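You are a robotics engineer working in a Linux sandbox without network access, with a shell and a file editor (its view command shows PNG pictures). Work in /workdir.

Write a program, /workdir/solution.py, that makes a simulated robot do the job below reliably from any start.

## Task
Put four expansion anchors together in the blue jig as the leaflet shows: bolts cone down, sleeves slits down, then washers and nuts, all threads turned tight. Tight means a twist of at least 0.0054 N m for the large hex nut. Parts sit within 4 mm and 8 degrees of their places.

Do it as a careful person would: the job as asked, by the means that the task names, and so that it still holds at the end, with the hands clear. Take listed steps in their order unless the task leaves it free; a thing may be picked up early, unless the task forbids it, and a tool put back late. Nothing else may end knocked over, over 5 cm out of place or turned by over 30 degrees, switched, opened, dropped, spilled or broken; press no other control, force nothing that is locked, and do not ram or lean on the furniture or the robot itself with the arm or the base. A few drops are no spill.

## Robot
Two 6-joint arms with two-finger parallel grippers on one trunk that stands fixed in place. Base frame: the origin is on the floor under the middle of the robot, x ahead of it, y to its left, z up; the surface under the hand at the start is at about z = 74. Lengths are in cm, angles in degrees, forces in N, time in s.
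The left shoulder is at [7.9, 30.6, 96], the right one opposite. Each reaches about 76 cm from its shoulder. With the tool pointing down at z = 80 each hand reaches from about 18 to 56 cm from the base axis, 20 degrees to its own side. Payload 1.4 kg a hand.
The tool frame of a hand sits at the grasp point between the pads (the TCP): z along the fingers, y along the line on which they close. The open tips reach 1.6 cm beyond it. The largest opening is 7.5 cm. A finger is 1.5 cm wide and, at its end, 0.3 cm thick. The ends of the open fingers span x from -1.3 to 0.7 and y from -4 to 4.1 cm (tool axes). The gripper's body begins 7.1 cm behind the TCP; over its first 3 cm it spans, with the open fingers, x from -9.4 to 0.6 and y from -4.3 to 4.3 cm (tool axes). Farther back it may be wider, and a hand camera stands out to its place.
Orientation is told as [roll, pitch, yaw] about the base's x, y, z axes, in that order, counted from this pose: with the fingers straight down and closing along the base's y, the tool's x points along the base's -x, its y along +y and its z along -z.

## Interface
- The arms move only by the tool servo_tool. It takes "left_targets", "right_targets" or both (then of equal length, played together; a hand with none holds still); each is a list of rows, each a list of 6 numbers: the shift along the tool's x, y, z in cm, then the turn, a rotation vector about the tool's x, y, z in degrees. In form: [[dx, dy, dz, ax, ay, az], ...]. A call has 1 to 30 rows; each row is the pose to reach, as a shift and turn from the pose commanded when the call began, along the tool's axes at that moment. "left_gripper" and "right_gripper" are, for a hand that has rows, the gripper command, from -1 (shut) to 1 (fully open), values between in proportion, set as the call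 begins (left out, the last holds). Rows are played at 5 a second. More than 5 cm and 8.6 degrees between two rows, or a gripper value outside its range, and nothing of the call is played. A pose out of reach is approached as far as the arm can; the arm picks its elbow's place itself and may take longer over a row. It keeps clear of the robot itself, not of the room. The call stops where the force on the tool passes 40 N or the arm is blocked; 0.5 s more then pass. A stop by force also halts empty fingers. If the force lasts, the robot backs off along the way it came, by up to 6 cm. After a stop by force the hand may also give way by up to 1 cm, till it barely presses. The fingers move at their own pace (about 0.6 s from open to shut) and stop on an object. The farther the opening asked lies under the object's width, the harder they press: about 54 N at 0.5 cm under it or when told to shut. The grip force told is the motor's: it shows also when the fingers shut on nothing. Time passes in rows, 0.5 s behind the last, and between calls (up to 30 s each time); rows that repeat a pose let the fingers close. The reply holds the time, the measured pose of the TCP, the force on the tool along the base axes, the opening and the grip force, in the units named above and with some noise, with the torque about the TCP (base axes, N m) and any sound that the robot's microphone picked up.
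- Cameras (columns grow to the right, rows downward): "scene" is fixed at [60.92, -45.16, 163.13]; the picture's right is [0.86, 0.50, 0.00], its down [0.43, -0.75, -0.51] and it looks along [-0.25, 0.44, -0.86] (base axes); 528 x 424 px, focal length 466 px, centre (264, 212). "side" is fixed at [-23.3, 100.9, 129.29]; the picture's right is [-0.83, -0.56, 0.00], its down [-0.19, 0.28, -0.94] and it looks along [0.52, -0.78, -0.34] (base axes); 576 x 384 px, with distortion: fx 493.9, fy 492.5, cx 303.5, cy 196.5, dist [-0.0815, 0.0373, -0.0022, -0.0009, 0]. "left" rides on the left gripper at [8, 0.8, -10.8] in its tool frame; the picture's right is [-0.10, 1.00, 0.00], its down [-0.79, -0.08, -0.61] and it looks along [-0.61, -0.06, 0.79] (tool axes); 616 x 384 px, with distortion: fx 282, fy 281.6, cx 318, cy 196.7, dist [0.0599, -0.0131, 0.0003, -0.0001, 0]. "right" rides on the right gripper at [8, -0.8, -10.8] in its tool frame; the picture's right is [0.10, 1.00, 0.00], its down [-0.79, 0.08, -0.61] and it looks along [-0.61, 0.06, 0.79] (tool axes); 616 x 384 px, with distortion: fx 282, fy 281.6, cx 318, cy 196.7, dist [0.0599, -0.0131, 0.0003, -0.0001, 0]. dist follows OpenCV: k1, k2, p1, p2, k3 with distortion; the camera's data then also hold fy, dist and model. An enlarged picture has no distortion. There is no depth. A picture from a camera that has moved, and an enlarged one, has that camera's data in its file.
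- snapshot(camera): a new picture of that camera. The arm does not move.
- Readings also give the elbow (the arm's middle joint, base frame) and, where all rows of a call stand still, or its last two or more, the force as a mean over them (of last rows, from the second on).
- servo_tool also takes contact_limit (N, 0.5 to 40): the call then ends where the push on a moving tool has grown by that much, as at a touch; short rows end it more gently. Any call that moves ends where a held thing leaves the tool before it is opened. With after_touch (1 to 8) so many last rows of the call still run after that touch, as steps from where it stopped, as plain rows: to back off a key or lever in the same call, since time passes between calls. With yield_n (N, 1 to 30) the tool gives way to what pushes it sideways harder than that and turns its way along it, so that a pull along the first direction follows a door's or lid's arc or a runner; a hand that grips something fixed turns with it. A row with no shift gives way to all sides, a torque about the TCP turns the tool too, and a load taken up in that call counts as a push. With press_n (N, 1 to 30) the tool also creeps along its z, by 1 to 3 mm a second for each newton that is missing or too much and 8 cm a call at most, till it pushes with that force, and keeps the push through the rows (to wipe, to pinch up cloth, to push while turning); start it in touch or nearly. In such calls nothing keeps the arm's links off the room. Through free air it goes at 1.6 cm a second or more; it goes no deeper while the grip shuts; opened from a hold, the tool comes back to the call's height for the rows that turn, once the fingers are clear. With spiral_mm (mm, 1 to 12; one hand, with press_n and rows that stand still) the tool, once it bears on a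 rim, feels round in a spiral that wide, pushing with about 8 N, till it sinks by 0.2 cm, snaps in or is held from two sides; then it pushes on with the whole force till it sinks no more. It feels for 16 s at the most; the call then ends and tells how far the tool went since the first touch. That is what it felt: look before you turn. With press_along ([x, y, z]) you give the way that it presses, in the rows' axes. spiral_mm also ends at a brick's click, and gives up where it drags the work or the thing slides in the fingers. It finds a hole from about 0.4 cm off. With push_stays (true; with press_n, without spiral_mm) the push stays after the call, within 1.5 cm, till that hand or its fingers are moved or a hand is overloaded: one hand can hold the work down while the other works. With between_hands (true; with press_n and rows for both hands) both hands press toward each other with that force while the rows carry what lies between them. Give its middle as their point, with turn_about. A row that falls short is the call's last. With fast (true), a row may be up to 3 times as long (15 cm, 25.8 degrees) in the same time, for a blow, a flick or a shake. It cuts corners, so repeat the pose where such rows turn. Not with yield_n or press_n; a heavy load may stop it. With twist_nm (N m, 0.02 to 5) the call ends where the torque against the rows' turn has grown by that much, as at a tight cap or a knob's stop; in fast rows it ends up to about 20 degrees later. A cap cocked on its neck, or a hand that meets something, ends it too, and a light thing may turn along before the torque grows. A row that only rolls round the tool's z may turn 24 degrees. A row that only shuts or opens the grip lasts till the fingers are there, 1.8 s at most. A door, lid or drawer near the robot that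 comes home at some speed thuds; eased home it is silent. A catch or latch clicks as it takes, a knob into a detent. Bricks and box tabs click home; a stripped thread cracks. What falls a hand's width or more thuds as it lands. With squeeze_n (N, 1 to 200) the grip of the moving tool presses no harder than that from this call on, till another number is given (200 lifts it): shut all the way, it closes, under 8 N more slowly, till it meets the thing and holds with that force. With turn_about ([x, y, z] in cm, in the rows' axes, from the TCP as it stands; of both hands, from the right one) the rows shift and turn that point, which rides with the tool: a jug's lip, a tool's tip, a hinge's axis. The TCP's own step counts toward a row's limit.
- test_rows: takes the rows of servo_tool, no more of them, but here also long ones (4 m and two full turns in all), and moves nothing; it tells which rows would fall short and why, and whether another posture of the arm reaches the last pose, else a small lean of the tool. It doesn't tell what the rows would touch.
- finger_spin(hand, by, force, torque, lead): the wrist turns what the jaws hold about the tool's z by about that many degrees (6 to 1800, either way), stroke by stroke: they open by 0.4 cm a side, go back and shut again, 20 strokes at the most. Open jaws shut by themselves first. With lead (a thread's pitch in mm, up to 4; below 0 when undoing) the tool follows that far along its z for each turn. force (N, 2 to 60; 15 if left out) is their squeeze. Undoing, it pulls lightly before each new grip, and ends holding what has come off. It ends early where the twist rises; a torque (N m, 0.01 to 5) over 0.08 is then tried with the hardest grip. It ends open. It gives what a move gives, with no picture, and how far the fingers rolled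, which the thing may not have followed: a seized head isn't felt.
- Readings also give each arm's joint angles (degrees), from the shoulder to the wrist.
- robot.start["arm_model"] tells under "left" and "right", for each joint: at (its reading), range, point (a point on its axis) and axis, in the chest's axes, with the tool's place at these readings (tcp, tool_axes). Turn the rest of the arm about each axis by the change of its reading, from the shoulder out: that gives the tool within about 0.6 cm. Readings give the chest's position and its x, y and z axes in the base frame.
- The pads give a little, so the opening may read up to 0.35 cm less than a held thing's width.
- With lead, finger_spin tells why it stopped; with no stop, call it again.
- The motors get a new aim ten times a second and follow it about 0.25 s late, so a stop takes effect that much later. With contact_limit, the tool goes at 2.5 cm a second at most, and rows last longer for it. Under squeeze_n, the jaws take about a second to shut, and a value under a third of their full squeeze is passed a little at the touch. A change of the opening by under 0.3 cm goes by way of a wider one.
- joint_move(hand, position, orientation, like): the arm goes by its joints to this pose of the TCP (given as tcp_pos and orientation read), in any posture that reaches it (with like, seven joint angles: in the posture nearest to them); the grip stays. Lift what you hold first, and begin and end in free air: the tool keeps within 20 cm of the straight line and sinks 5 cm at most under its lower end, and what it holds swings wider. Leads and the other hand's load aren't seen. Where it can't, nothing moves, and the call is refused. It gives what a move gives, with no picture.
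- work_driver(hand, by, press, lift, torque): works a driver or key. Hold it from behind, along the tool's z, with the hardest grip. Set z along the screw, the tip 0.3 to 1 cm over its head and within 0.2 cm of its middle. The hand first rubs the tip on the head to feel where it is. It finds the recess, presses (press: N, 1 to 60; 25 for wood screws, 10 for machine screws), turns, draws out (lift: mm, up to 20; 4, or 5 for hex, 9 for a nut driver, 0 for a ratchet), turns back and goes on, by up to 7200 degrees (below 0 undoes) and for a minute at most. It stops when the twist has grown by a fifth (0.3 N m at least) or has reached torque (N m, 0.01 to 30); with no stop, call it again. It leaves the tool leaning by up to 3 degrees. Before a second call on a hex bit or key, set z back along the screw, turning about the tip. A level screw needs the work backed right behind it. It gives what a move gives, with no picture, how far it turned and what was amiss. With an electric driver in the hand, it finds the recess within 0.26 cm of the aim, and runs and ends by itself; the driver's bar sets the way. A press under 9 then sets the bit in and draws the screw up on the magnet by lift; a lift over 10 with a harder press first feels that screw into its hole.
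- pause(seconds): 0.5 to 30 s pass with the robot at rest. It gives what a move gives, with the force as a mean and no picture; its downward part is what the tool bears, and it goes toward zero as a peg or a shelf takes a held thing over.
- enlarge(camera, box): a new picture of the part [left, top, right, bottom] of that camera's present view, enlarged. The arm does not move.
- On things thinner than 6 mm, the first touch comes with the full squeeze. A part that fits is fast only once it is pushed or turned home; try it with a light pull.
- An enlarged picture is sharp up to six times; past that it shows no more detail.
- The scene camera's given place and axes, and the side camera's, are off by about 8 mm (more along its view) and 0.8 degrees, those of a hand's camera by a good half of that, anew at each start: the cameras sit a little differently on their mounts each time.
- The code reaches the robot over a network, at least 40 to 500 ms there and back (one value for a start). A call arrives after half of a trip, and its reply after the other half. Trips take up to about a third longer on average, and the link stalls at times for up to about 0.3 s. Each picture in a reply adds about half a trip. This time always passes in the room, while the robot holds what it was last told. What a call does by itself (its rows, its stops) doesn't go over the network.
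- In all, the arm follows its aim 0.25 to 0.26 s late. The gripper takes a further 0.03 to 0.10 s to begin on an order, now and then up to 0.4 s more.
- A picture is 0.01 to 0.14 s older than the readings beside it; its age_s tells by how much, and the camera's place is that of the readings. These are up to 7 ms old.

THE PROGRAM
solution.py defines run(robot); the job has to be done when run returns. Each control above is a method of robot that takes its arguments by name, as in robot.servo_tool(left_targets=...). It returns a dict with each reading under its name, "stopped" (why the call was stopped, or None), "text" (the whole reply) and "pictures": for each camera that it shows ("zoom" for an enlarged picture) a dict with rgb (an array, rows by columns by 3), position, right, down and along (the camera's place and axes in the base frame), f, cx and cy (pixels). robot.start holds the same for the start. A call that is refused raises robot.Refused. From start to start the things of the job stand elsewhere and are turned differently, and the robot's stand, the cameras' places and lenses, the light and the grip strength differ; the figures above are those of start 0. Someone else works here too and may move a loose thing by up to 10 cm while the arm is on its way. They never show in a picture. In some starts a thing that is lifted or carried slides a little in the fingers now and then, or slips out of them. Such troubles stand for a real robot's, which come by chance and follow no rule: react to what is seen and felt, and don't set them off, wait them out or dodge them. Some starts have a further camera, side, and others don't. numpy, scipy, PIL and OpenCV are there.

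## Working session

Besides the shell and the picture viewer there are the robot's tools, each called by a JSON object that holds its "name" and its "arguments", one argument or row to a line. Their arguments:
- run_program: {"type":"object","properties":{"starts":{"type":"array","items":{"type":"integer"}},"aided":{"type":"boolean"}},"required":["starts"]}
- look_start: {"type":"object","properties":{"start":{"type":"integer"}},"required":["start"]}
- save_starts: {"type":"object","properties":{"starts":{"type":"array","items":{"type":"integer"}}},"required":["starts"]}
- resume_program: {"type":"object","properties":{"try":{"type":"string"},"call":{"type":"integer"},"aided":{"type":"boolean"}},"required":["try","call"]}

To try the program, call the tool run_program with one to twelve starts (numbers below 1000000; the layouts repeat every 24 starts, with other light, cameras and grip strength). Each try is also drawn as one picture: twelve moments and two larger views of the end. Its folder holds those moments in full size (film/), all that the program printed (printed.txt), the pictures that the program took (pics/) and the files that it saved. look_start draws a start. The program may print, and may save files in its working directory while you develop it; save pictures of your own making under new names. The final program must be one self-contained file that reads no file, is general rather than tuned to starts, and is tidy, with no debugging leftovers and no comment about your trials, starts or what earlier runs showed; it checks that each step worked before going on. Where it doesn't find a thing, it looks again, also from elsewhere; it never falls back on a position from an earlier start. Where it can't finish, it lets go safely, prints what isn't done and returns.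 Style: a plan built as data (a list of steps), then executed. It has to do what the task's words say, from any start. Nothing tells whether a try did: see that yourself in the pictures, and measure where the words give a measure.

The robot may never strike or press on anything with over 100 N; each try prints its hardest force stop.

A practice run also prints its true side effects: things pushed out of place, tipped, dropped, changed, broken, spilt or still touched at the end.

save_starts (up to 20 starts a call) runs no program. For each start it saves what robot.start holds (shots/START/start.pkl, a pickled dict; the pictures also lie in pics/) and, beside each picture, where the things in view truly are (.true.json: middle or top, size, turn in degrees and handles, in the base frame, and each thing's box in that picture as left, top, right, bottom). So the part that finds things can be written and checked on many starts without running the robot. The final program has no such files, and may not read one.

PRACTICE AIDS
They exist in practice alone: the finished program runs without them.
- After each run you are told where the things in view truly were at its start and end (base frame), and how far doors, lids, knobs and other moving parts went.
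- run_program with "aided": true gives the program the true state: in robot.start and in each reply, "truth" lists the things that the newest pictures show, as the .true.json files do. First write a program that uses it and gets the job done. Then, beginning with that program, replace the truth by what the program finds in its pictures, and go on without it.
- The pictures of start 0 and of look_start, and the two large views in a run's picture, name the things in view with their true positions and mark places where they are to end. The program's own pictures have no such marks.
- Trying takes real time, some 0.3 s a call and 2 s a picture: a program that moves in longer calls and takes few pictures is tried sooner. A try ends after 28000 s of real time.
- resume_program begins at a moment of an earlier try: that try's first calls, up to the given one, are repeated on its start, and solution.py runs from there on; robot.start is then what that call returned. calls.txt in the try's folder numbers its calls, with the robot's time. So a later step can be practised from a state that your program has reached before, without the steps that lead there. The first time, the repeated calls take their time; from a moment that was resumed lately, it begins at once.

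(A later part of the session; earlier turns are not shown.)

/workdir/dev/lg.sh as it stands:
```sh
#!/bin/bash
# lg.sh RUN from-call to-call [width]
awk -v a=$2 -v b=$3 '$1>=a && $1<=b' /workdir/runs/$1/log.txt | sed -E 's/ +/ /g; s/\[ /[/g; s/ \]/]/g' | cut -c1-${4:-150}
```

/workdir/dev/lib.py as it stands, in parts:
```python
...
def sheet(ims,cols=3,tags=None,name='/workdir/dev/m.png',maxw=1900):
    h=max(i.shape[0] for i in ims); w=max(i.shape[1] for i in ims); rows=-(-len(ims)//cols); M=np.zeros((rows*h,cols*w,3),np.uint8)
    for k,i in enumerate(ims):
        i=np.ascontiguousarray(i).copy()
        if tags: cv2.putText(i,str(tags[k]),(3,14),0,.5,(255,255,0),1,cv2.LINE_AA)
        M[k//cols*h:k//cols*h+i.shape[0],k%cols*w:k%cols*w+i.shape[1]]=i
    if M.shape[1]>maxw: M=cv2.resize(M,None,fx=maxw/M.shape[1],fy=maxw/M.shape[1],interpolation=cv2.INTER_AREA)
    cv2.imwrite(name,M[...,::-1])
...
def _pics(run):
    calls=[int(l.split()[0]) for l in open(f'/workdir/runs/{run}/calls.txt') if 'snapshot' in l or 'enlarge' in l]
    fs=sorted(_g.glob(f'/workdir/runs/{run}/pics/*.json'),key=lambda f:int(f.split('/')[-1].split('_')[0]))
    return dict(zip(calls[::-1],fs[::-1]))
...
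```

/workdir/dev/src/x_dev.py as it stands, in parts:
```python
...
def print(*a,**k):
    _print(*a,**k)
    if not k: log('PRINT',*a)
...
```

View /workdir/dev/m.png

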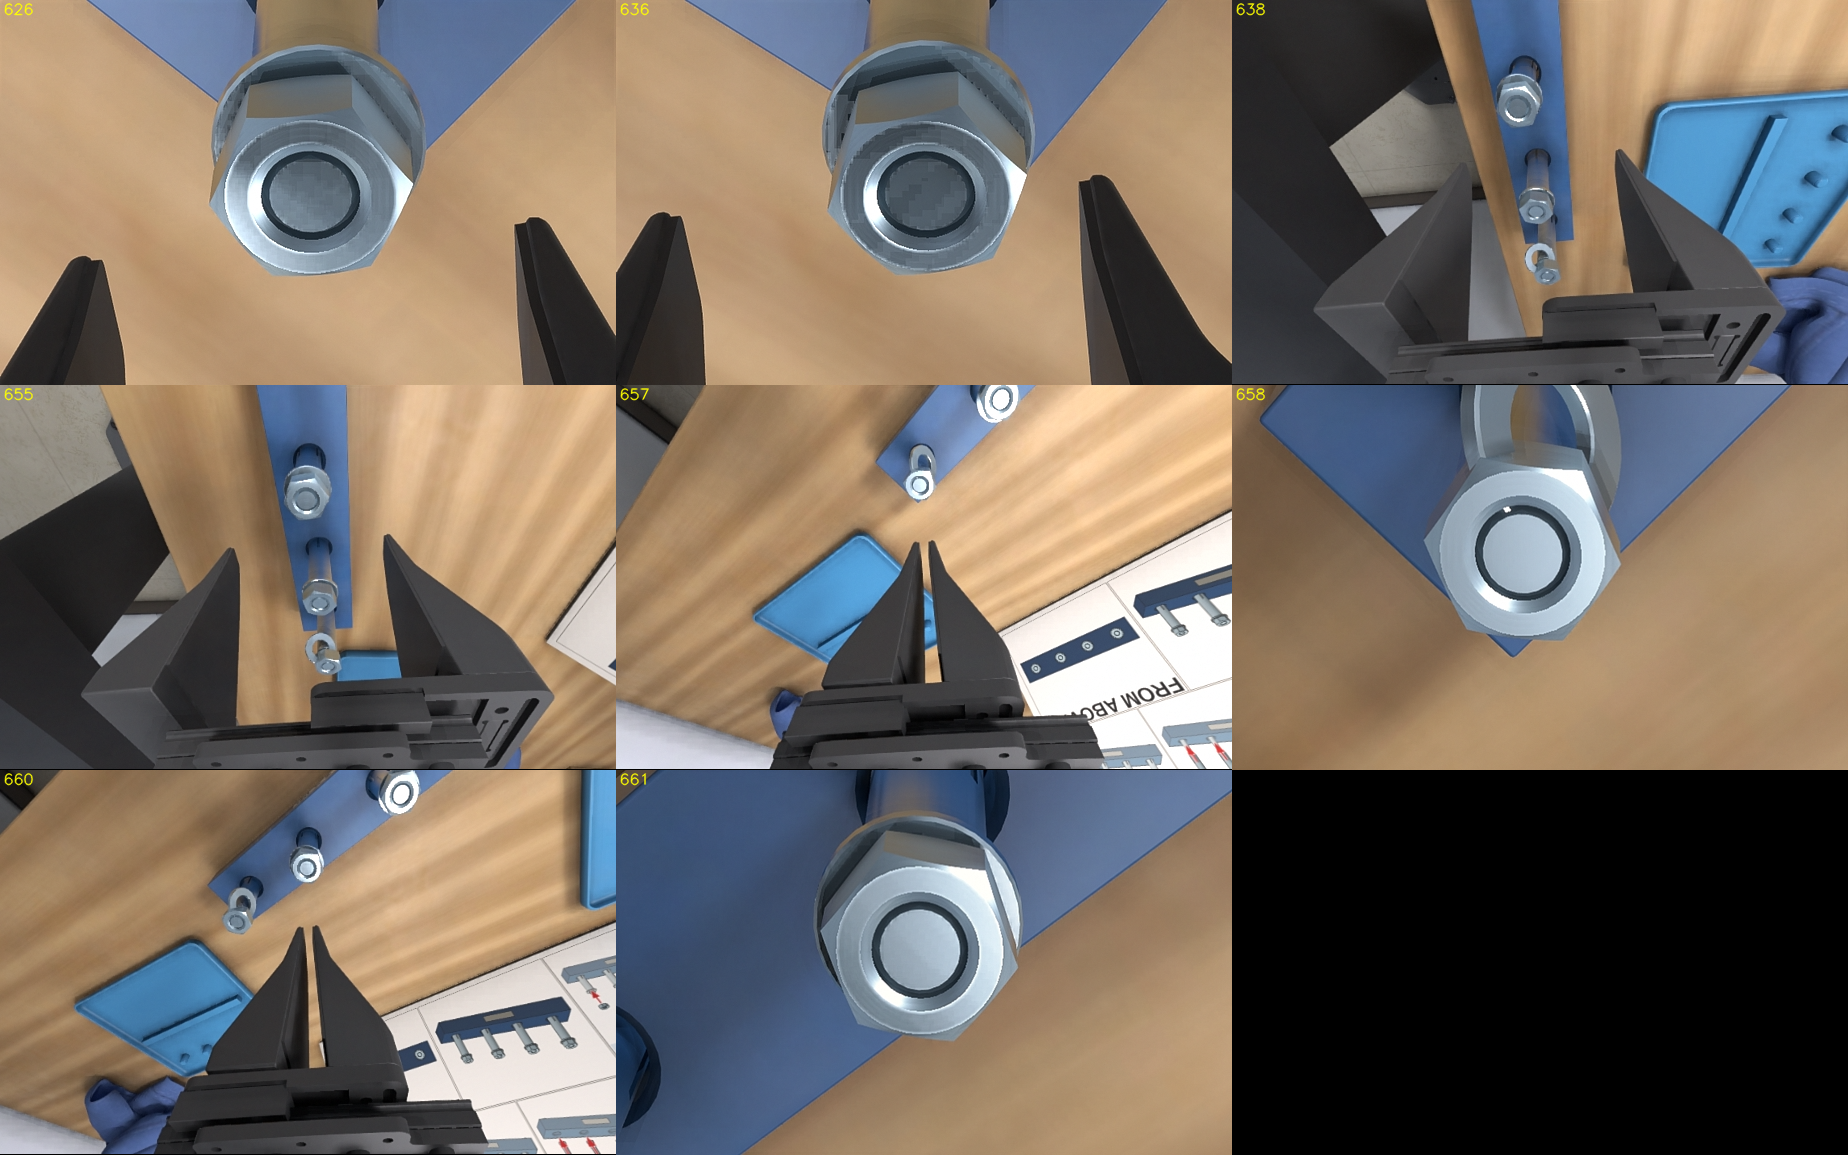

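```bash
cd /workdir; bash dev/lg.sh 022_start27 376 466 170 | grep -v "descend"; cat > /tmp/a.py <<'E'
exec(open('/workdir/dev/lib.py').read())
run='022_start27'
P=_pics(run)
ks=[k for k in sorted(P) if k>=378 and k<=468]
print(ks)
ks=[k for k in ks if k<=429 or k>450][:12]
ims=[cv2.imread(P[k][:-4]+'png')[...,::-1] for k in ks]
sheet(ims,3,ks)
E
python3 /tmp/a.py
```

```text
 376 771s fit#138 refit<see 0.98 n98 at [30.54 -1.77 77.23] yaw 91 tilt 0.3 s0.36
 377 771s fit#139 held_fit<feel 0.94 n101 at [30.78 -11.95 86.78] yaw 89 tilt 0.7 s0.45
 377 771s felt True shift [-0.04 -0. -0.01] turn [0.13 0.43 0.12] at [0.33 -0. 1.85]
 378 771s fit#140 bolt_end<aim 1.00 n34 at [30.64 -11.8 74.63] yaw 91 tilt 0.3 s0.68
 378 771s aim -> ([30.33 -12.41 85.37]h59l32, [30.54 -1.77 77.23]h-89l0)
 382 780s . line<lower 4 to [30.33 -12.41 84.57] off [0.05 0.1 0.91] 0.5deg F [-3.3 -3.1 9.9] g1.80 
 382 780s lower -> -0.11
 383 784s . start_thread<put 16 to [30.35 -11.18 84.57] off [0.24 -0.42 0.84] 1.8deg F [-1.1 -1. 4.5] g1.80 
 384 787s . line<start_thread 9 to [30.35 -11.18 87.07] off [0.23 -0.42 -0.49] 1.4deg F [-0.2 -0.2 -1.9] g1.80 
 385 787s search 0.09 [30.97 -12.18 82.4]
 385 787s search 0.28 [30.97 -12.38 83.62]
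 386 790s . line<lower 6 to [30.35 -11.18 85.17] off [0.14 -0.4 0.29] 1.0deg F [-0.1 -1.4 2.] g1.80 
 386 790s lower -> -0.09
 386 790s start_thread -> True
 386 790s release right
 387 791s grip 3.3 -> 3.28 at [30.49 -11.41 85.39] lag [0.07 0.01 -0.07]
 388 793s . line<release 5 to [30.49 -11.41 88.86] off [0.1 -0.12 -0.15] 0.4deg F [-0.2 -0.9 -0.3] g3.28 
 388 793s ===== step 15 ('tighten', 0) real 1348 cpu 109
 388 793s tighten 0
 388 793s fly right [30.66 -11.92 88.02]h97l-0 3.80
 391 802s fit#141 refit<see 0.98 n98 at [30.67 -2.02 77.29] yaw 90 tilt 0.1 s0.40
 392 802s fit#142 read_nut<tighten 0.87 n138 at [30.69 -11.97 83.71] yaw 30 tilt 0.2 s0.42
 392 802s fit#143 read_nut<tighten 0.86 n138 at [30.69 -11.96 83.69] yaw 30 tilt 0.3 s0.42
 392 802s fit#144 read_nut<tighten 0.88 n138 at [30.68 -11.94 83.65] yaw 30 tilt 0.4 s0.42
 392 802s tip_depth -> 0.26
 396 813s . stroke<tighten 14 to [30.53 -11.74 84.69] off [-0.04 0.02 -0.08] 0.4deg F [-0.5 -0.4 -0.2] g1.83 Tz0.02 
 397 818s . tighten<attempt 13 to [30.83 -12.14 84.69] off [-0.09 -0.08 -0.25] 0.4deg F [0.5 0.4 0.4] g3.82 Tz-0.06 
 398 822s . stroke<tighten 14 to [30.53 -11.74 84.69] off [-0.17 -0.04 -0.18] 0.8deg F [0.3 -0.1 1.] g1.85 Tz0.06 
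 399 827s . tighten<attempt 13 to [30.83 -12.14 84.69] off [0.07 0.05 -0.01] 0.4deg F [0.6 -0.1 -0.3] g3.84 Tz0.01 
 400 831s . stroke<tighten 14 to [30.53 -11.74 84.69] off [0.07 -0.03 -0.12] 0.3deg F [1.9 0.7 0.5] g1.84 Tz0.01 
 401 836s . tighten<attempt 13 to [30.83 -12.14 84.69] off [-0.06 -0.11 -0.01] 0.2deg F [0.2 -0.6 -0.2] g3.85 Tz0.01 
 402 840s . stroke<tighten 14 to [30.53 -11.74 84.69] off [0.06 0.08 -0.05] 0.4deg F [0.1 -0.3 -0.6] g1.82 Tz-0.01 
 403 845s . tighten<attempt 13 to [30.83 -12.14 84.69] off [-0.05 0.04 -0.06] 0.4deg F [-1.3 -0.9 -0.3] g3.81 Tz0.01 
 404 849s . stroke<tighten 14 to [30.53 -11.74 84.69] off [0.05 -0.04 -0.07] 0.5deg F [1.2 0.8 1.] g1.81 Tz0.01 
 405 854s . tighten<attempt 13 to [30.83 -12.14 84.69] off [-0.02 -0.02 -0.] 0.3deg F [-0.1 0.1 0.2] g3.80 Tz-0.01 
 406 858s . stroke<tighten 14 to [30.53 -11.74 84.69] off [-0. 0.01 -0.06] 0.2deg F [0.5 -0.2 0.5] g1.82 Tz0.01 
 407 863s . tighten<attempt 13 to [30.83 -12.14 84.69] off [-0.05 0.09 0.02] 0.4deg F [0.3 0.3 -0.8] g3.81 Tz-0.01 
 408 867s . stroke<tighten 14 to [30.53 -11.74 84.69] off [0.03 -0.03 -0.1] 0.3deg F [0.8 0.3 1.4] g1.78 Tz0.01 
 409 872s . tighten<attempt 13 to [30.83 -12.14 84.69] off [-0.01 -0.03 -0.04] 0.5deg F [0.2 -0.2 -0.4] g3.80 Tz-0.01 
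 410 876s . stroke<tighten 14 to [30.53 -11.74 84.69] off [-0. 0.02 -0.11] 0.5deg F [0.5 0.3 0.] g1.82 Tz0.00 
 411 881s . tighten<attempt 13 to [30.83 -12.14 84.69] off [-0.01 0.03 -0.] 0.5deg F [0. -0.1 0.2] g3.81 Tz0.01 
 412 885s . stroke<tighten 14 to [30.53 -11.74 84.69] off [-0.06 0. -0.08] 0.4deg F [0.7 -0.2 -0.1] g1.83 Tz-0.05 
 413 890s . tighten<attempt 13 to [30.83 -12.14 84.69] off [0.01 -0.11 -0.1] 0.3deg F [0.4 -0.9 -0.8] g3.80 Tz-0.04 
 414 895s . stroke<tighten 14 to [30.53 -11.74 84.69] off [-0.03 0.07 -0.17] 0.3deg F [1. -0.1 0.3] g1.83 Tz-0.04 
 415 899s . tighten<attempt 13 to [30.83 -12.14 84.69] off [0.08 0.05 0.06] 0.4deg F [1.1 0.2 -0.3] g3.80 Tz-0.01 
 416 904s . stroke<tighten 14 to [30.53 -11.74 84.69] off [-0.03 -0.01 0.03] 0.3deg F [0.2 0.1 -0.2] g1.81 Tz-0.03 
 417 908s . tighten<attempt 13 to [30.83 -12.14 84.69] off [0.01 -0.04 0.11] 0.3deg F [-0.8 0.5 0.4] g3.82 Tz-0.02 
 418 910s . line<tighten 5 to [30.84 -12.18 88.] off [0.09 0.12 -0.22] 0.4deg F [-0.5 -0.2 -0.4] g3.82 
 419 910s fit#145 read_nut<tighten 0.96 n138 at [30.63 -12.04 82.93] yaw 37 tilt 0.4 s0.46
 419 910s fit#146 read_nut<tighten 0.95 n138 at [30.61 -12.03 82.9] yaw 37 tilt 0.4 s0.46
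 419 910s fit#147 read_nut<tighten 0.96 n138 at [30.6 -12.02 82.88] yaw 37 tilt 0.4 s0.46
 419 910s tip_depth -> 0.08
 423 921s . stroke<tighten 11 to [30.48 -11.84 84.69] off [-0.03 0.09 0.09] 0.2deg F [1.4 -0.1 0.1] g1.82 Tz0.01 
 424 925s . tighten<attempt 13 to [30.77 -12.24 84.69] off [0.14 -0.23 -0.22] 0.4deg F [0.1 -0.3 -0.2] g3.81 Tz0.01 
 425 926s [servo_tool] stopped in row 2 (right hand): the torque grew by the amount asked; the commanded pose is now the measured one stopped in row 2 (right hand): the t
 425 926s . stroke<tighten 14 to [30.48 -11.84 84.69] off [0.63 -0.55 -0.2] 179.6deg F [0. 0.1 0.3] g2.00 Tz0.02 STOPPED
 426 928s . line<relax 2 to [31.11 -12.38 84.49] off [0.03 0.01 -0.] 0.1deg F [0.6 -0.4 -0.4] g2.00 
 427 930s grip 3.8 -> 3.80 at [31.14 -12.37 84.49] lag [0. 0. 0.]
 428 932s . line<tighten 5 to [31.14 -12.37 87.69] off [-0.07 -0.1 -0.14] 0.4deg F [-0.4 -0.2 -0.3] g3.80 
 429 932s fit#148 read_nut<tighten 0.92 n138 at [30.72 -12.11 82.96] yaw 24 tilt 0.7 s0.41
 429 932s fit#149 read_nut<tighten 0.93 n138 at [30.71 -12.1 82.93] yaw 24 tilt 0.7 s0.41
 429 932s fit#150 read_nut<tighten 0.91 n138 at [30.7 -12.09 82.9] yaw 24 tilt 0.6 s0.41
 429 932s tip_depth -> 0.10
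 429 932s ===== step 16 ('fit', 'nut', 1) real 1674 cpu 115
 429 932s pick nut@[64.43 -9.41 74.43] 1
 429 932s choose -> grasp(right [63.78 -9.54 75.74]h12l32 gap 3.5 cost 1.8)
 429 932s fly right [63.78 -9.54 80.54]h12l32 3.50
 431 938s fit#151 examine<find_part 0.90 n138 at [64.15 -9.75 73.79] yaw 25 tilt 0.2 s0.49
 431 938s choose -> grasp(right [63.51 -9.89 75.6]h11l32 gap 3.5 cost 1.3)
 434 943s fit#152 examine<pick 0.96 n138 at [64.21 -9.8 73.77] yaw 25 tilt 0.2 s0.50
 438 950s grip 0.0 -> 2.00 at [63.68 -9.84 75.6] lag [-0.02 -0.24 -0.43]
 439 952s grip 3.5 -> 3.49 at [63.65 -9.89 75.57] lag [-0.02 -0.24 -0.43]
 440 953s . line<pick 3 to [63.56 -9.93 77.38] off [-0.25 -0.24 -0.82] 0.5deg F [1.4 0.5 -0.1] g3.49 
 440 953s PRINT fit nut 1: the fingers shut to 2.00 cm on the nut
 441 955s grip 4.5 -> 4.48 at [63.28 -10.16 76.56] lag [-0.02 -0.24 -0.43]
 441 955s pick nut@[64.21 -9.8 74.27] 1
 441 955s choose -> grasp(right [63.55 -9.75 75.58]h-5l32 gap 3.5 cost 1.5)
 441 955s fly right [63.55 -9.75 80.38]h-5l32 3.50
 443 958s fit#153 examine<find_part 0.88 n138 at [64.13 -9.59 73.79] yaw 26 tilt 0.1 s0.50
 443 958s choose -> grasp(right [63.47 -9.54 75.6]h-4l32 gap 3.5 cost 1.2)
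 446 963s fit#154 examine<pick 0.92 n138 at [64.15 -9.58 73.79] yaw 26 tilt 0.2 s0.48
 450 970s grip 0.0 -> 1.80 at [63.48 -9.53 75.54] lag [0.02 -0. -0.49]
 451 972s . line<pick 4 to [63.49 -9.53 78.6] off [0.05 -0.05 -0.76] 0.2deg F [-1.4 -0.9 -0.5] g1.80 
 451 972s put right 1
 451 972s fly right [31.23 -5.85 88.53]h135l32 None
 453 978s fit#155 refit<see 0.97 n80 at [30.37 -1.38 77.29] yaw 91 tilt 0.4 s0.34
 454 978s fit#156 held_fit<feel 0.95 n101 at [30.87 -5.43 86.89] yaw 164 tilt 0.4 s0.47
 454 978s felt True shift [0.04 -0. -0.03] turn [0.16 0.23 0.13] at [0.32 -0. 1.84]
 455 978s fit#157 bolt_end<aim 0.94 n34 at [30.21 -5.1 74.69] yaw 91 tilt 0.4 s0.38
 455 978s aim -> ([30.78 -5.61 85.41]h134l32, [30.37 -1.38 77.29]h-89l0)
 459 987s . line<lower 4 to [30.78 -5.61 84.61] off [0.16 0.09 0.88] 0.5deg F [1.1 -0.4 7.2] g1.80 
 459 987s lower -> -0.08
 460 991s . start_thread<put 16 to [29.59 -5.28 84.61] off [0.44 -0.07 0.85] 1.4deg F [-1.9 -2.6 7.4] g1.80 
 461 994s . line<start_thread 9 to [29.59 -5.28 87.11] off [0.43 -0.1 -0.49] 1.1deg F [0.7 0.2 -1.8] g1.80 
 462 994s search 0.09 [30.78 -5.18 82.46]
 462 994s search 0.33 [30.74 -5.22 83.68]
 463 997s . line<lower 6 to [29.59 -5.28 85.21] off [0.41 -0.09 0.31] 1.1deg F [1.3 -0.7 3.6] g1.80 
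 463 997s lower -> -0.11
 463 997s start_thread -> True
 463 997s release right
 464 999s grip 3.3 -> 3.28 at [29.8 -5.41 85.28] lag [-0.06 -0. -0.24]
 465 1000s . line<release 5 to [29.8 -5.41 88.94] off [-0.15 -0.15 -0.52] 0.2deg F [-0.3 -0.5 -0.9] g3.28 
 465 1000s ===== step 17 ('tighten', 1) real 1797 cpu 121
 465 1000s tighten 1
 465 1000s fly right [30.5 -4.91 88.02]h106l-0 3.80
[378, 385, 391, 392, 419, 429, 431, 434, 443, 446, 453, 454, 455, 462, 467, 468]
```

View /workdir/dev/m.png

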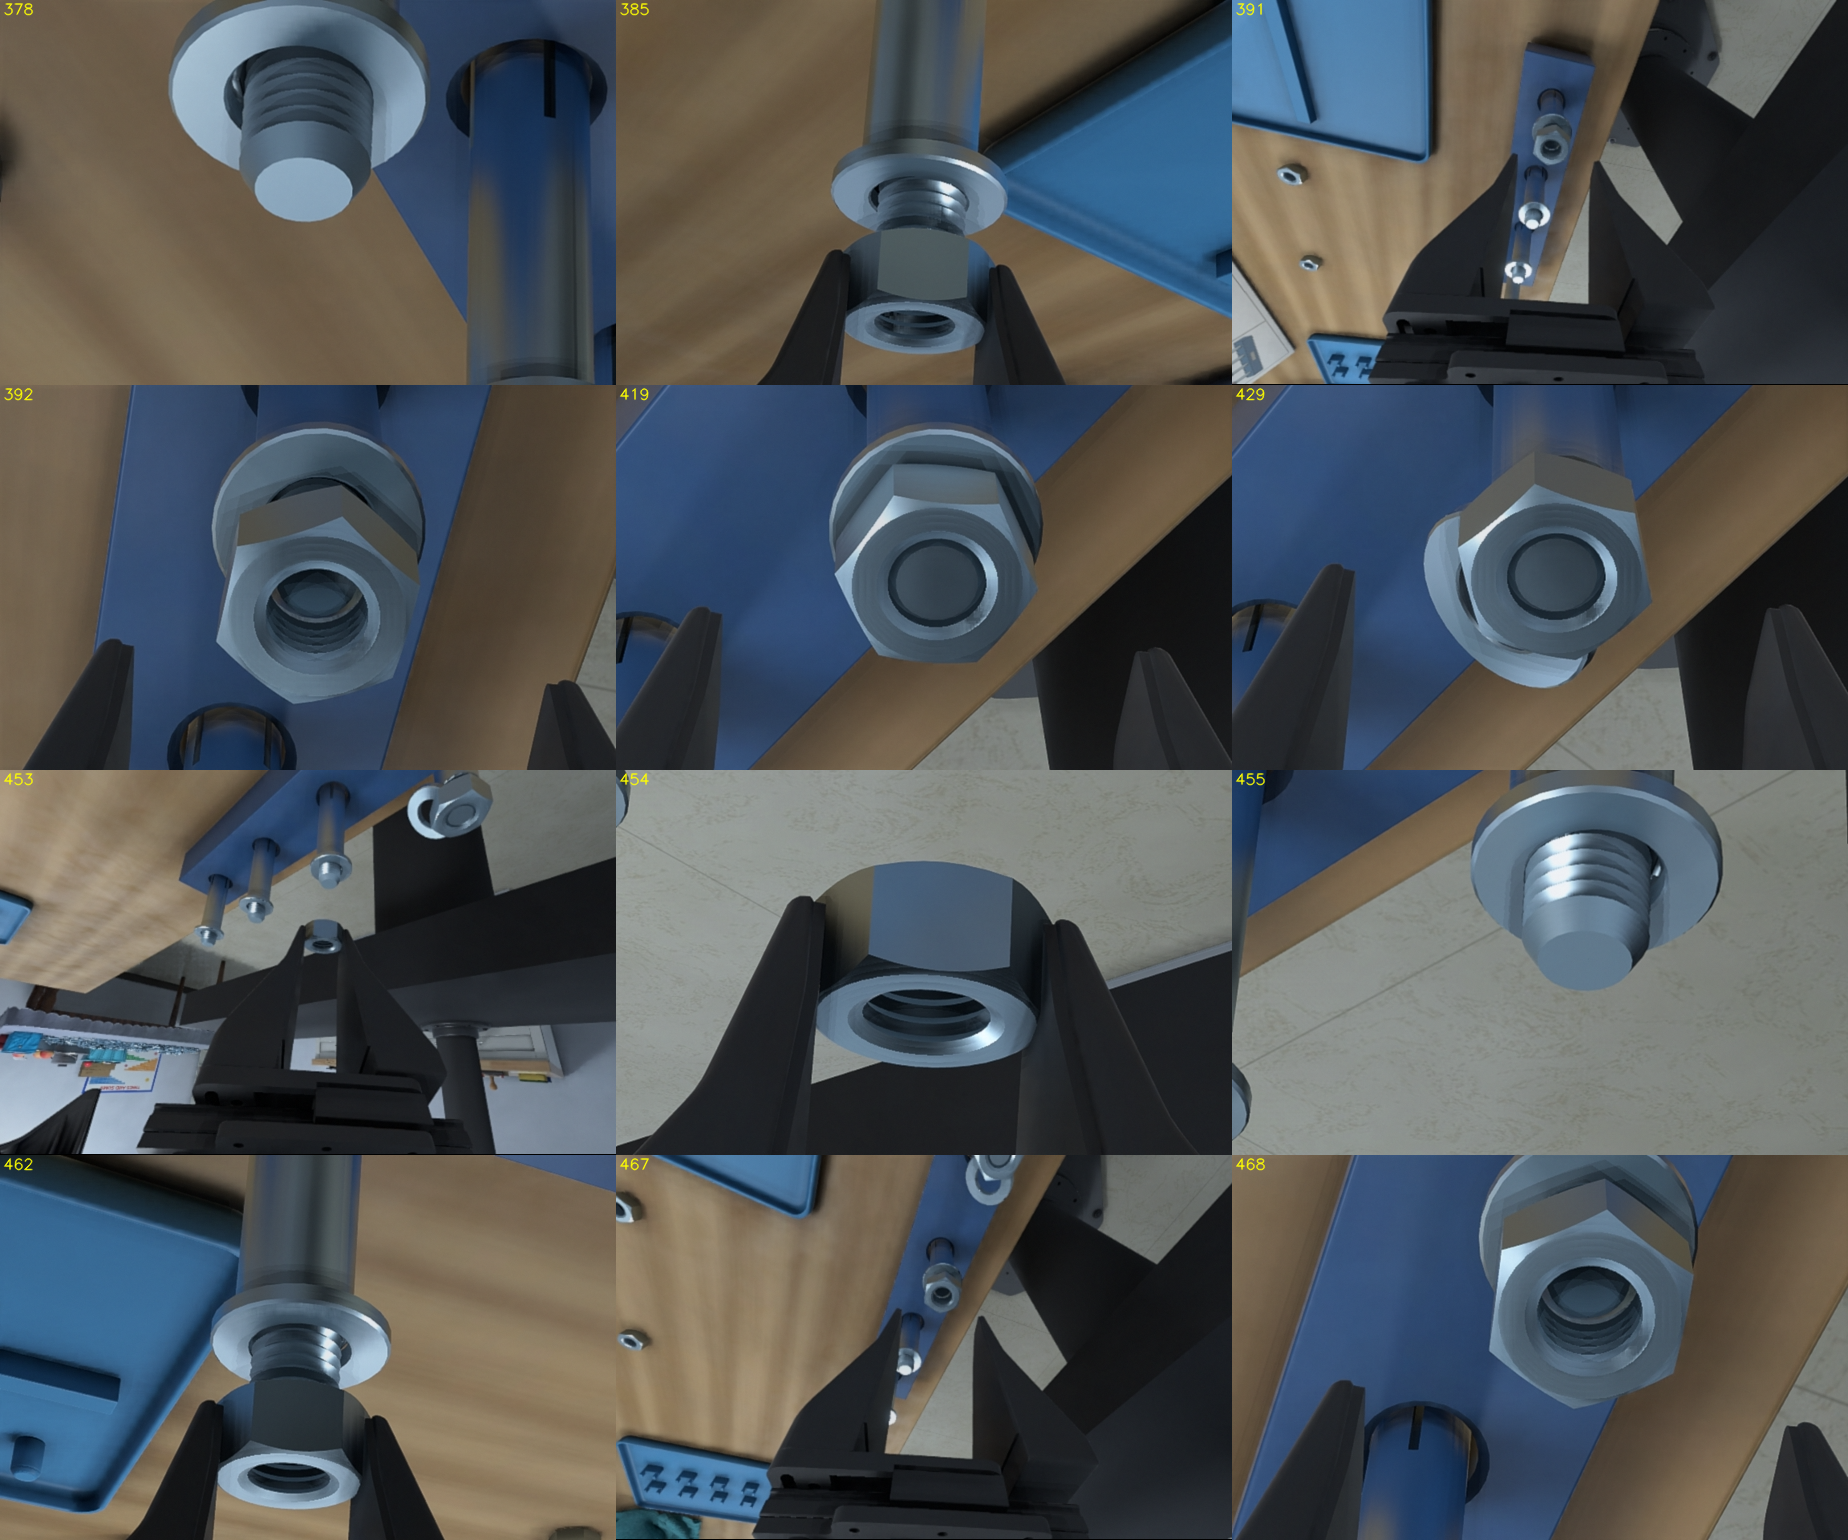

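```bash
cd /workdir; bash dev/lg.sh 022_start27 257 270 150 | grep -v "descend"; echo; bash dev/lg.sh 022_start27 466 476 150;  bash dev/lg.sh 022_start27 492 505 150; echo; bash dev/lg.sh 022_start28 346 395 150 | grep -v "descend"
```

```text
 258 552s fit#96 refit<see 0.91 n23 at [30.57 -1.96 77.39] yaw 91 tilt 0.0 s0.21
 258 552s find_again right jig@[30.66 -1.96 77.4]
 258 552s fly right [24.33 -9.16 100.83]h49l8 None
 260 556s fit#97 refit<see 0.52 n176 at [19.29 11.19 77.57] yaw 90 tilt 0.2 s0.39
 260 556s fly right [33.73 -11.04 100.83]h109l8 None
 262 561s fit#98 refit<see 0.85 n131 at [30.84 -2.11 77.44] yaw 90 tilt 0.3 s0.36
 262 561s PRINT fit sleeve 3: the jig was not seen where it had been
 262 561s put right 3
 262 561s fly right [30.95 7.16 92.03]h107l30 None
 264 566s fit#99 refit<see 0.88 n26 at [30.84 -2.05 77.49] yaw 92 tilt 0.3 s0.21
 265 566s fit#100 held_fit<feel 0.98 n96 at [30.93 7.52 85.9] yaw 75 tilt 1.6 s0.49
 265 566s felt True shift [0.05 0.01 -0.01] turn [-0.02 1.24 0.02] at [2.6 0.01 5.72]
 266 566s fit#101 bolt_end<aim 0.97 n34 at [30.41 7.9 74.9] yaw 92 tilt 0.3 s0.64
 266 566s aim -> ([30.68 7.19 90.13]h107l31, [30.84 -2.05 77.49]h-88l-0)
 270 574s . line<lower 5 to [30.68 7.19 89.13] off [0.13 0.08 0.23] 0.3deg F [0.1 0.1 -0.4] g1.51 
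 270 574s lower -> 0.77

 467 1006s fit#158 refit<see 1.00 n53 at [30.7 -1.1 77.36] yaw 91 tilt 0.1 s0.29
 468 1006s fit#159 read_nut<tighten 0.95 n138 at [30.62 -5.39 83.7] yaw 44 tilt 0.3 s0.36
 468 1006s fit#160 read_nut<tighten 0.95 n138 at [30.61 -5.37 83.67] yaw 44 tilt 0.4 s0.36
 468 1006s fit#161 read_nut<tighten 0.95 n138 at [30.61 -5.36 83.64] yaw 44 tilt 0.5 s0.36
 468 1006s tip_depth -> 0.26
 469 1009s . line<descend 5 to [30.79 -5.56 86.98] off [-0.03 -0.03 -0.08] 0.4deg F [0.3 -0.2 -0.3] g3.82 
 470 1011s . line<descend 3 to [30.79 -5.56 85.68] off [-0.02 0.02 0.36] 0.1deg F [0.2 -1.2 -0.8] g3.82 
 471 1012s . line<descend 3 to [30.79 -5.56 84.78] off [0.14 0.09 0.13] 0.2deg F [1.2 1. 0.2] g3.82 
 472 1017s . stroke<tighten 14 to [30.44 -5.21 84.78] off [-0.08 0.07 -0.03] 0.3deg F [-0.3 0. -0.1] g1.81 Tz0.01 
 473 1021s . tighten<attempt 13 to [30.8 -5.56 84.78] off [0. -0.16 -0.3] 0.4deg F [1. 0.1 0.] g3.81 Tz-0.02 
 474 1026s . stroke<tighten 14 to [30.44 -5.21 84.78] off [-0.21 0.01 -0.13] 0.5deg F [-0.2 -0.2 -0.2] g2.19 Tz0.04 
 475 1030s . tighten<attempt 13 to [30.8 -5.56 84.78] off [0.07 -0.04 -0.1] 0.5deg F [0. -0.4 0.3] g3.79 Tz0.02 
 476 1035s . stroke<tighten 14 to [30.44 -5.21 84.78] off [0.08 0. -0.21] 0.1deg F [0.1 0.9 -0.3] g2.06 Tz-0.03 
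 492 1107s . stroke<tighten 14 to [30.44 -5.21 84.78] off [-0.02 0.06 0.09] 0.4deg F [0.6 0.6 2.7] g2.06 Tz0.03 
 493 1111s . tighten<attempt 13 to [30.8 -5.56 84.78] off [-0.12 -0. -0.11] 0.4deg F [-0.2 0.7 -0.3] g3.84 Tz-0.03 
 494 1113s . line<tighten 5 to [30.67 -5.56 87.87] off [0.07 -0.03 -0.02] 0.0deg F [0.4 0.3 0.1] g3.84 
 495 1113s fit#162 read_nut<tighten 0.91 n138 at [30.52 -5.37 82.97] yaw 8 tilt 0.5 s0.25
 495 1113s fit#163 read_nut<tighten 0.91 n138 at [30.51 -5.36 82.94] yaw 8 tilt 0.5 s0.25
 495 1113s fit#164 read_nut<tighten 0.71 n138 at [30.45 -5.31 82.8] yaw 8 tilt 0.5 s0.25
 495 1113s tip_depth -> 0.08
 496 1116s . line<descend 6 to [30.55 -5.62 86.98] off [-0.14 0.07 0.22] 0.3deg F [-0.7 -0.4 -0.3] g3.84 
 497 1118s . line<descend 4 to [30.55 -5.62 85.68] off [0.17 0.21 0.17] 0.4deg F [0.3 0.5 -0.1] g3.84 
 498 1120s . line<descend 3 to [30.55 -5.62 84.78] off [0.06 0.06 0.06] 0.4deg F [-0.3 0. 0.] g3.84 
 499 1124s . stroke<tighten 12 to [30.34 -5.2 84.78] off [0.13 -0.09 0.09] 0.6deg F [1. 0.2 0.2] g1.80 Tz-0.01 
 500 1128s . tighten<attempt 13 to [30.7 -5.54 84.78] off [0.08 -0.24 -0.08] 0.5deg F [0.4 0.1 0.1] g3.84 Tz0.00 
 501 1131s [servo_tool] stopped in row 6 (right hand): the torque grew by the amount asked; the commanded pose is now the measured one stopped in row 
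 501 1131s . stroke<tighten 14 to [30.34 -5.2 84.78] off [0.45 -0.54 -0.1] 176.9deg F [0.5 1. 1.9] g1.81 Tz-0.01 STOPPED
 502 1132s . line<relax 2 to [30.79 -5.74 84.67] off [0. 0.01 -0.01] 0.1deg F [-0.2 -0.1 1.1] g1.81 
 503 1134s grip 3.8 -> 3.81 at [30.79 -5.73 84.58] lag [0. 0. 0.]
 504 1136s . line<tighten 5 to [30.79 -5.73 87.78] off [-0.03 -0.04 -0.36] 0.1deg F [0.1 -0.6 0.1] g3.81 
 505 1136s fit#165 read_nut<tighten 0.93 n138 at [30.61 -5.46 82.96] yaw 43 tilt 0.5 s0.29
 505 1136s fit#166 read_nut<tighten 0.93 n138 at [30.6 -5.46 82.93] yaw 43 tilt 0.5 s0.29
 505 1136s fit#167 read_nut<tighten 0.93 n138 at [30.59 -5.45 82.91] yaw 43 tilt 0.5 s0.29
 505 1136s tip_depth -> 0.10
 505 1136s ===== step 18 ('fit', 'nut', 2) real 2225 cpu 126
 505 1136s pick nut@[54.03 1.79 74.45] 2
 505 1136s choose -> grasp(left [53.43 1.83 75.82]h-4l20 gap 3.5 cost 0.8)
 505 1136s fly right [28. -39. 98.]h-20l-0

 346 622s fit#128 bolt_end<seated 0.97 n32 at [25.81 -5.41 74.58] yaw 91 tilt 0.3 s0.46
 346 622s fit#129 seated<put 0.82 n50 at [25.77 -5.28 82.34] yaw -0 tilt 0.0 s0.41
 346 622s seated -> True
 346 622s ===== step 12 ('fit', 'washer', 2) real 1107 cpu 102
 346 622s pick washer@[40.86 -16.34 75.38] 2
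 346 622s choose -> grasp(right [40.78 -16.65 76.52]h75l-0 gap 4.0 cost 0.4)
 346 622s fly right [40.78 -16.65 81.1]h75l-0 4.00
 348 627s fit#130 examine<find_part 0.93 n76 at [40.86 -16.18 75.19] yaw -0 tilt 0.0 s0.54
 348 627s choose -> grasp(right [40.78 -16.49 76.46]h75l-0 gap 4.0 cost 0.1)
 351 632s fit#131 examine<pick 0.96 n76 at [40.84 -16.16 75.17] yaw -0 tilt 0.0 s0.58
 355 638s grip 0.0 -> 2.30 at [40.8 -16.45 76.44] lag [-0.2 0.04 -0.26]
 356 639s . line<pick 4 to [40.76 -16.47 79.44] off [-0.24 -0.09 -0.51] 0.2deg F [1. 0.4 -1.4] g2.30 
 356 639s put right 2
 356 639s fly right [25.65 0.74 88.12]h75l-0 None
 358 643s fit#132 refit<see 1.00 n61 at [25.79 -1.92 77.25] yaw 91 tilt 0.0 s0.35
 359 643s fit#133 held_fit<feel 0.67 n61 at [25.66 0.99 86.77] yaw 0 tilt 0.8 s0.46
 359 643s fit#134 held_fit<feel 0.89 n128 at [25.67 0.95 86.84] yaw 0 tilt 0.4 s0.49
 359 643s felt True shift [0.11 -0. -0.08] turn [-0.27 -0.27 -0.] at [-0.2 -0. 1.23]
 360 643s fit#135 bolt_end<aim 1.00 n21 at [25.69 1.26 74.65] yaw 91 tilt 0.0 s0.52
 360 643s aim -> ([25.64 1.07 84.88]h75l-0, [25.79 -1.92 77.25]h-89l-0)
 364 650s . line<lower 4 to [25.64 1.07 84.18] off [0.07 0.06 0.79] 0.5deg F [0.3 0.9 6.6] g2.30 
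 364 650s lower -> -0.09
 364 650s slide_on -> False
 365 651s . line<put 4 to [25.64 1.07 86.38] off [-0. -0.13 -0.47] 0.4deg F [-0.5 -0.1 -0.6] g2.30 
 365 651s fly right [25.69 1.51 88.03]h75l-0 None
 367 654s fit#136 refit<see 1.00 n59 at [25.78 -1.86 77.25] yaw 91 tilt 0.2 s0.35
 368 654s fit#137 held_fit<feel 0.77 n61 at [25.84 1.84 87.03] yaw -0 tilt 0.5 s0.45
 368 654s fit#138 held_fit<feel 0.89 n128 at [25.85 1.81 87.11] yaw -0 tilt 0.3 s0.50
 368 654s felt True shift [0.01 0. -0.01] turn [-0.24 0.19 -0.] at [-0.19 -0. 1.22]
 369 654s fit#139 bolt_end<aim 1.00 n32 at [25.69 1.23 74.64] yaw 91 tilt 0.2 s0.74
 369 654s aim -> ([25.64 1.07 84.86]h75l-0, [25.78 -1.86 77.25]h-89l0)
 373 660s . line<lower 4 to [25.64 1.07 84.16] off [0.03 0.01 0.79] 0.4deg F [-0.8 0.4 5.8] g2.30 
 373 660s lower -> -0.09
 373 660s slide_on -> False
 374 662s . line<put 4 to [25.64 1.07 86.36] off [-0.09 -0.2 -0.59] 0.7deg F [0.2 0. -0.1] g2.30 
 374 662s fly right [25.68 1.57 88.02]h75l-0 None
 376 664s fit#140 refit<see 1.00 n59 at [25.78 -2.06 77.24] yaw 91 tilt 0.2 s0.35
 377 664s fit#141 held_fit<feel 0.66 n61 at [25.82 1.83 87.02] yaw -0 tilt 1.3 s0.47
 377 664s fit#142 held_fit<feel 0.88 n128 at [25.83 1.81 87.08] yaw -0 tilt 0.1 s0.51
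 377 664s felt True shift [0.02 -0. -0.02] turn [-0.18 0.27 -0.] at [-0.17 -0.01 1.2]
 378 664s fit#143 bolt_end<aim 1.00 n32 at [25.68 1.25 74.63] yaw 91 tilt 0.2 s0.72
 378 664s aim -> ([25.62 1.12 84.83]h75l0, [25.78 -2.06 77.24]h-89l0)
 382 671s . line<lower 4 to [25.66 1.26 84.13] off [0.02 0.02 0.83] 0.5deg F [-0.8 0.1 4.4] g2.30 
 382 671s lower -> -0.13
 382 671s slide_on -> False
 383 673s . line<put 4 to [25.66 1.26 86.33] off [-0. -0.13 -0.56] 0.4deg F [0. -0.2 -1.] g2.30 
 383 673s fly right [25.68 1.37 88.]h75l0 None
 385 675s fit#144 refit<see 1.00 n59 at [25.81 -2.02 77.24] yaw 91 tilt 0.2 s0.35
 386 675s fit#145 held_fit<feel 0.66 n61 at [25.84 1.64 87.04] yaw -0 tilt 1.1 s0.46
 386 675s fit#146 held_fit<feel 0.89 n128 at [25.84 1.63 87.07] yaw -0 tilt 0.3 s0.50
 386 675s felt True shift [0.01 -0. -0.01] turn [-0.11 0.11 -0.] at [-0.17 -0.01 1.19]
 387 675s fit#147 bolt_end<aim 1.00 n32 at [25.73 1.21 74.63] yaw 91 tilt 0.2 s0.72
 387 675s aim -> ([25.67 1.08 84.81]h75l0, [25.81 -2.02 77.24]h-89l0)
 391 682s . line<lower 4 to [25.63 0.94 84.11] off [-0.02 -0.02 0.06] 0.2deg F [0.3 -0.5 0.2] g2.30 
 391 682s lower -> 0.64
 392 683s . line<lower 3 to [25.63 0.94 83.46] off [0.04 -0.03 0.29] 0.1deg F [0.6 -0.1 2.9] g2.30 
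 392 683s lower -> 1.06
 392 683s slide_on -> True
 392 683s release right
 393 685s grip 3.8 -> 3.76 at [25.73 1.06 83.65] lag [-0.04 -0.05 -0.26]
 394 686s . line<release 4 to [25.73 1.06 86.92] off [-0.06 -0.07 -0.46] 0.2deg F [1. 1.3 0.2] g3.76 
 395 686s fit#148 bolt_end<seated 0.94 n32 at [25.76 1.22 74.63] yaw 91 tilt 0.2 s0.55
 395 686s fit#149 seated<put 0.81 n47 at [25.72 1.27 82.39] yaw 0 tilt 0.0 s0.44
 395 686s seated -> True
 395 686s ===== step 13 ('fit', 'washer', 3) real 1232 cpu 112
 395 686s pick washer@[40.87 -11.58 75.38] 3
 395 686s choose -> grasp(right [40.78 -11.89 76.52]h75l-0 gap 4.0 cost 0.1)
 395 686s fly right [40.78 -11.89 81.1]h75l-0 4.00
```

```bash
cd /workdir; bash dev/lg.sh 022_start28 482 526 150 | grep -v "descend"; grep -h "lower ->\|slide_on ->\|start_thread ->" runs/022_start2[78]/log.txt | awk '{printf "%s%s", $5, ($3=="lower"?" ":"\n")}' | tr '\n' '|'; echo; grep -h "felt" runs/022_start28/log.txt | sed -E 's/ +/ /g'
```

```text
 482 893s fit#171 read_nut<tighten 0.96 n138 at [25.9 -11.96 82.93] yaw 42 tilt 0.4 s0.47
 482 893s fit#172 read_nut<tighten 0.96 n138 at [25.89 -11.95 82.9] yaw 42 tilt 0.5 s0.47
 482 893s fit#173 read_nut<tighten 0.94 n138 at [25.88 -11.94 82.88] yaw 42 tilt 0.5 s0.47
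 482 893s tip_depth -> 0.08
 482 893s ===== step 16 ('fit', 'nut', 1) real 1707 cpu 133
 482 893s pick nut@[51.55 -2.86 74.42] 1
 482 893s choose -> grasp(left [50.89 -2.76 75.73]h-9l32 gap 3.5 cost 1.0)
 482 893s fly right [28. -39. 98.]h-20l-0
 483 903s fly left [50.89 -2.76 80.53]h-9l32 3.50
 485 908s fit#174 examine<find_part 0.89 n138 at [51.34 -2.71 73.77] yaw 22 tilt 0.3 s0.45
 485 908s choose -> grasp(left [50.69 -2.61 75.58]h-8l32 gap 3.5 cost 0.7)
 488 914s fit#175 examine<pick 0.93 n138 at [51.45 -2.71 73.77] yaw 22 tilt 0.3 s0.48
 492 919s grip 0.0 -> 1.80 at [50.84 -2.42 75.52] lag [-0.1 0.12 -0.43]
 493 921s . line<pick 4 to [50.8 -2.61 78.58] off [-0.14 0.39 -0.79] 0.5deg F [-0.9 -0.5 -0.7] g1.80 
 493 921s set_down left
 493 921s fly left [34.85 -1.29 78.74]h-78l32 None
 495 925s fit#176 held_fit<feel 0.93 n100 at [35.06 -1.8 76.93] yaw -47 tilt 1.1 s0.42
 495 925s felt True shift [0.02 0. -0.09] turn [-0.24 0.77 -0.12] at [0.33 0. 1.77]
 496 927s . line<set_down 4 to [34.86 -1.35 76.49] off [0.11 0.04 0.19] 0.1deg F [-0.5 -0.1 0.2] g1.80 
 497 928s . line<set_down 4 to [34.86 -1.35 75.44] off [0.19 -0.01 0.32] 0.2deg F [0.5 1.2 1.6] g1.80 
 498 930s . line<relax 2 to [35.05 -1.36 75.76] off [0.01 0.12 0.03] 0.3deg F [-1. -0.3 0.] g1.80 
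 498 930s release left
 499 931s grip 3.3 -> 3.30 at [35.08 -1.35 75.77] lag [0. 0. 0.]
 500 933s . line<release 4 to [35.08 -1.35 79.25] off [-0.09 0.07 -0.2] 0.2deg F [-0.5 0.7 -0.1] g3.30 
 501 933s fit#177 examine<set_down 0.91 n138 at [35.18 -1.92 74.05] yaw -47 tilt 0.1 s0.48
 501 933s pick nut@[42.49 -2.12 74.34] 1
 501 933s choose -> grasp(right [42.28 -2.36 75.64]h49l-0 gap 3.5 cost 0.3)
 501 933s fly left [28. 39. 98.]h20l-0
 502 940s fly right [42.28 -2.36 80.44]h49l-0 3.50
 504 946s fit#178 examine<find_part 0.86 n138 at [42.53 -2.79 73.89] yaw -41 tilt 0.2 s0.50
 504 946s choose -> grasp(right [42.32 -3.04 75.69]h49l-0 gap 3.5 cost 0.0)
 507 950s fit#179 examine<pick 0.93 n138 at [42.62 -2.95 73.89] yaw -41 tilt 0.1 s0.51
 511 956s grip 0.0 -> 1.80 at [42.41 -3.2 75.65] lag [0.12 -0.17 -0.13]
 512 957s . line<pick 4 to [42.4 -3.2 78.69] off [-0.17 -0.2 -0.7] 0.2deg F [-0.3 -0.3 -0.6] g1.80 
 512 957s put right 1
 512 957s fly right [25.77 -5.34 88.65]h150l-0 None
 514 962s fit#180 refit<see 0.99 n152 at [25.6 -1.99 77.43] yaw 92 tilt 0.7 s0.51
 515 962s fit#181 held_fit<feel 0.94 n96 at [25.51 -5.24 86.62] yaw 60 tilt 0.2 s0.40
 515 962s felt True shift [0.1 -0. -0.07] turn [0.15 0.14 -0.11] at [-0.24 -0. 1.78]
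 516 962s fit#182 bolt_end<aim 0.88 n32 at [25.58 -5.25 74.79] yaw 92 tilt 0.7 s0.39
 516 962s aim -> ([25.83 -5.48 85.56]h150l0, [25.6 -1.99 77.43]h-88l-1)
 520 969s . line<lower 4 to [25.83 -5.48 84.76] off [-0.01 -0.02 0.76] 0.4deg F [-1. 0.4 7.8] g1.80 
 520 969s lower -> 0.04
 521 973s . start_thread<put 16 to [25.41 -5.48 84.76] off [0.02 -0. 0.67] 1.0deg F [1.6 0.1 4.9] g1.80 
 522 976s . line<start_thread 9 to [25.41 -5.48 87.26] off [0.1 -0.19 -0.67] 0.4deg F [0.1 0.9 -2.1] g1.80 
 523 976s search 0.09 [25.81 -5.51 82.55]
 523 976s search 0.23 [25.73 -5.43 83.58]
 524 978s . line<lower 6 to [25.41 -5.48 85.36] off [0.06 -0.11 0.1] 0.6deg F [0.5 0.7 2.3] g1.80 
 524 978s lower -> 0.10
 524 978s start_thread -> True
 524 978s release right
 525 980s grip 3.3 -> 3.34 at [25.4 -5.64 85.34] lag [0.04 -0.06 -0.]
 526 981s . line<release 4 to [25.4 -5.64 88.81] off [-0.1 -0.16 -0.42] 0.2deg F [0.5 -0.1 0.1] g3.34 
 526 981s ===== step 17 ('tighten', 1) real 1854 cpu 146
 526 981s tighten 1
 526 981s fly right [25.79 -5.52 88.02]h111l-0 3.80
0.85 2.28 True|0.89 2.39 True|0.89 2.48 True|1.01 2.55 True|0.88 7.66 True|1.01 7.67 True|0.79 7.62 True|0.77 7.47 True|0.60 1.16 True|0.68 1.23 True|0.65 1.12 True|0.68 1.26 True|-0.11 -0.09 True|-0.08 -0.11 True|0.02 0.09 True|-0.08 0.00 True|0.87 2.52 True|0.93 2.54 True|0.94 2.59 True|0.93 2.60 True|0.94 7.74 True|0.98 7.71 True|0.95 7.72 True|0.91 7.77 True|0.71 1.09 True|0.65 1.09 True|-0.09 False|-0.09 False|-0.13 False|0.64 1.06 True|0.66 1.04 True|0.02 0.10 True|0.04 0.10 True|-0.14 -0.01 True|-0.14 -0.13 True|
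 88 176s felt True shift [ 0.01 0. -0.04] turn [0.1 0.77 0.05] at [-0.31 0. 1.79]
 138 286s felt True shift [-0.25 -0.01 0.13] turn [-0.06 -0.08 -0.05] at [-4.16 -0.01 3.98]
 159 322s felt True shift [-0.14 -0.02 -0.03] turn [0.03 0.13 0.06] at [-3.98 -0.02 3.8 ]
 180 356s felt True shift [-0.05 -0.01 0. ] turn [-0.05 0.31 -0.02] at [-4.11 -0.01 3.8 ]
 201 390s felt True shift [-0.07 -0.02 0.13] turn [0. 0.29 0.03] at [-4.11 -0.02 3.81]
 223 429s felt True shift [ 0.06 -0.01 -0.11] turn [ 0.21 0.74 -0.08] at [ 1.64 -0.01 6. ]
 246 467s felt True shift [ 0.01 -0.01 -0.1 ] turn [ 0.17 0.88 -0.06] at [ 1.51 -0.01 5.97]
 269 505s felt True shift [ 0.05 -0.02 -0.11] turn [ 0.27 0.82 -0.1 ] at [ 1.64 -0.02 5.99]
 292 542s felt True shift [ 0.03 -0.01 -0.13] turn [ 0.24 1.03 -0.09] at [ 1.58 -0.01 5.96]
 315 578s felt True shift [-0.01 -0. -0.1 ] turn [-0.47 -0.27 0. ] at [-0.39 -0. 1.14]
 337 610s felt True shift [ 0.03 -0. -0.18] turn [-0.22 -0.22 -0. ] at [-0.32 -0. 1.13]
 359 643s felt True shift [ 0.11 -0. -0.08] turn [-0.27 -0.27 -0. ] at [-0.2 -0. 1.23]
 368 654s felt True shift [ 0.01 0. -0.01] turn [-0.24 0.19 -0. ] at [-0.19 -0. 1.22]
 377 664s felt True shift [ 0.02 -0. -0.02] turn [-0.18 0.27 -0. ] at [-0.17 -0.01 1.2 ]
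 386 675s felt True shift [ 0.01 -0. -0.01] turn [-0.11 0.11 -0. ] at [-0.17 -0.01 1.19]
 408 709s felt True shift [ 0.09 -0. -0.15] turn [-0.48 -0.14 0. ] at [-0.3 -0. 1.11]
 431 749s felt True shift [ 0.06 -0. -0.07] turn [-0.09 0.38 0.11] at [-0.25 -0. 1.74]
 495 925s felt True shift [ 0.02 0. -0.09] turn [-0.24 0.77 -0.12] at [0.33 0. 1.77]
 515 962s felt True shift [ 0.1 -0. -0.07] turn [ 0.15 0.14 -0.11] at [-0.24 -0. 1.78]
 579 1133s felt True shift [ 0. -0. -0.01] turn [-0.09 -0.11 -0.07] at [-0.3 -0. 1.75]
 645 1309s felt True shift [ 0.02 0. -0.15] turn [-0.03 0.82 -0.06] at [-0.14 0. 1.76]
```

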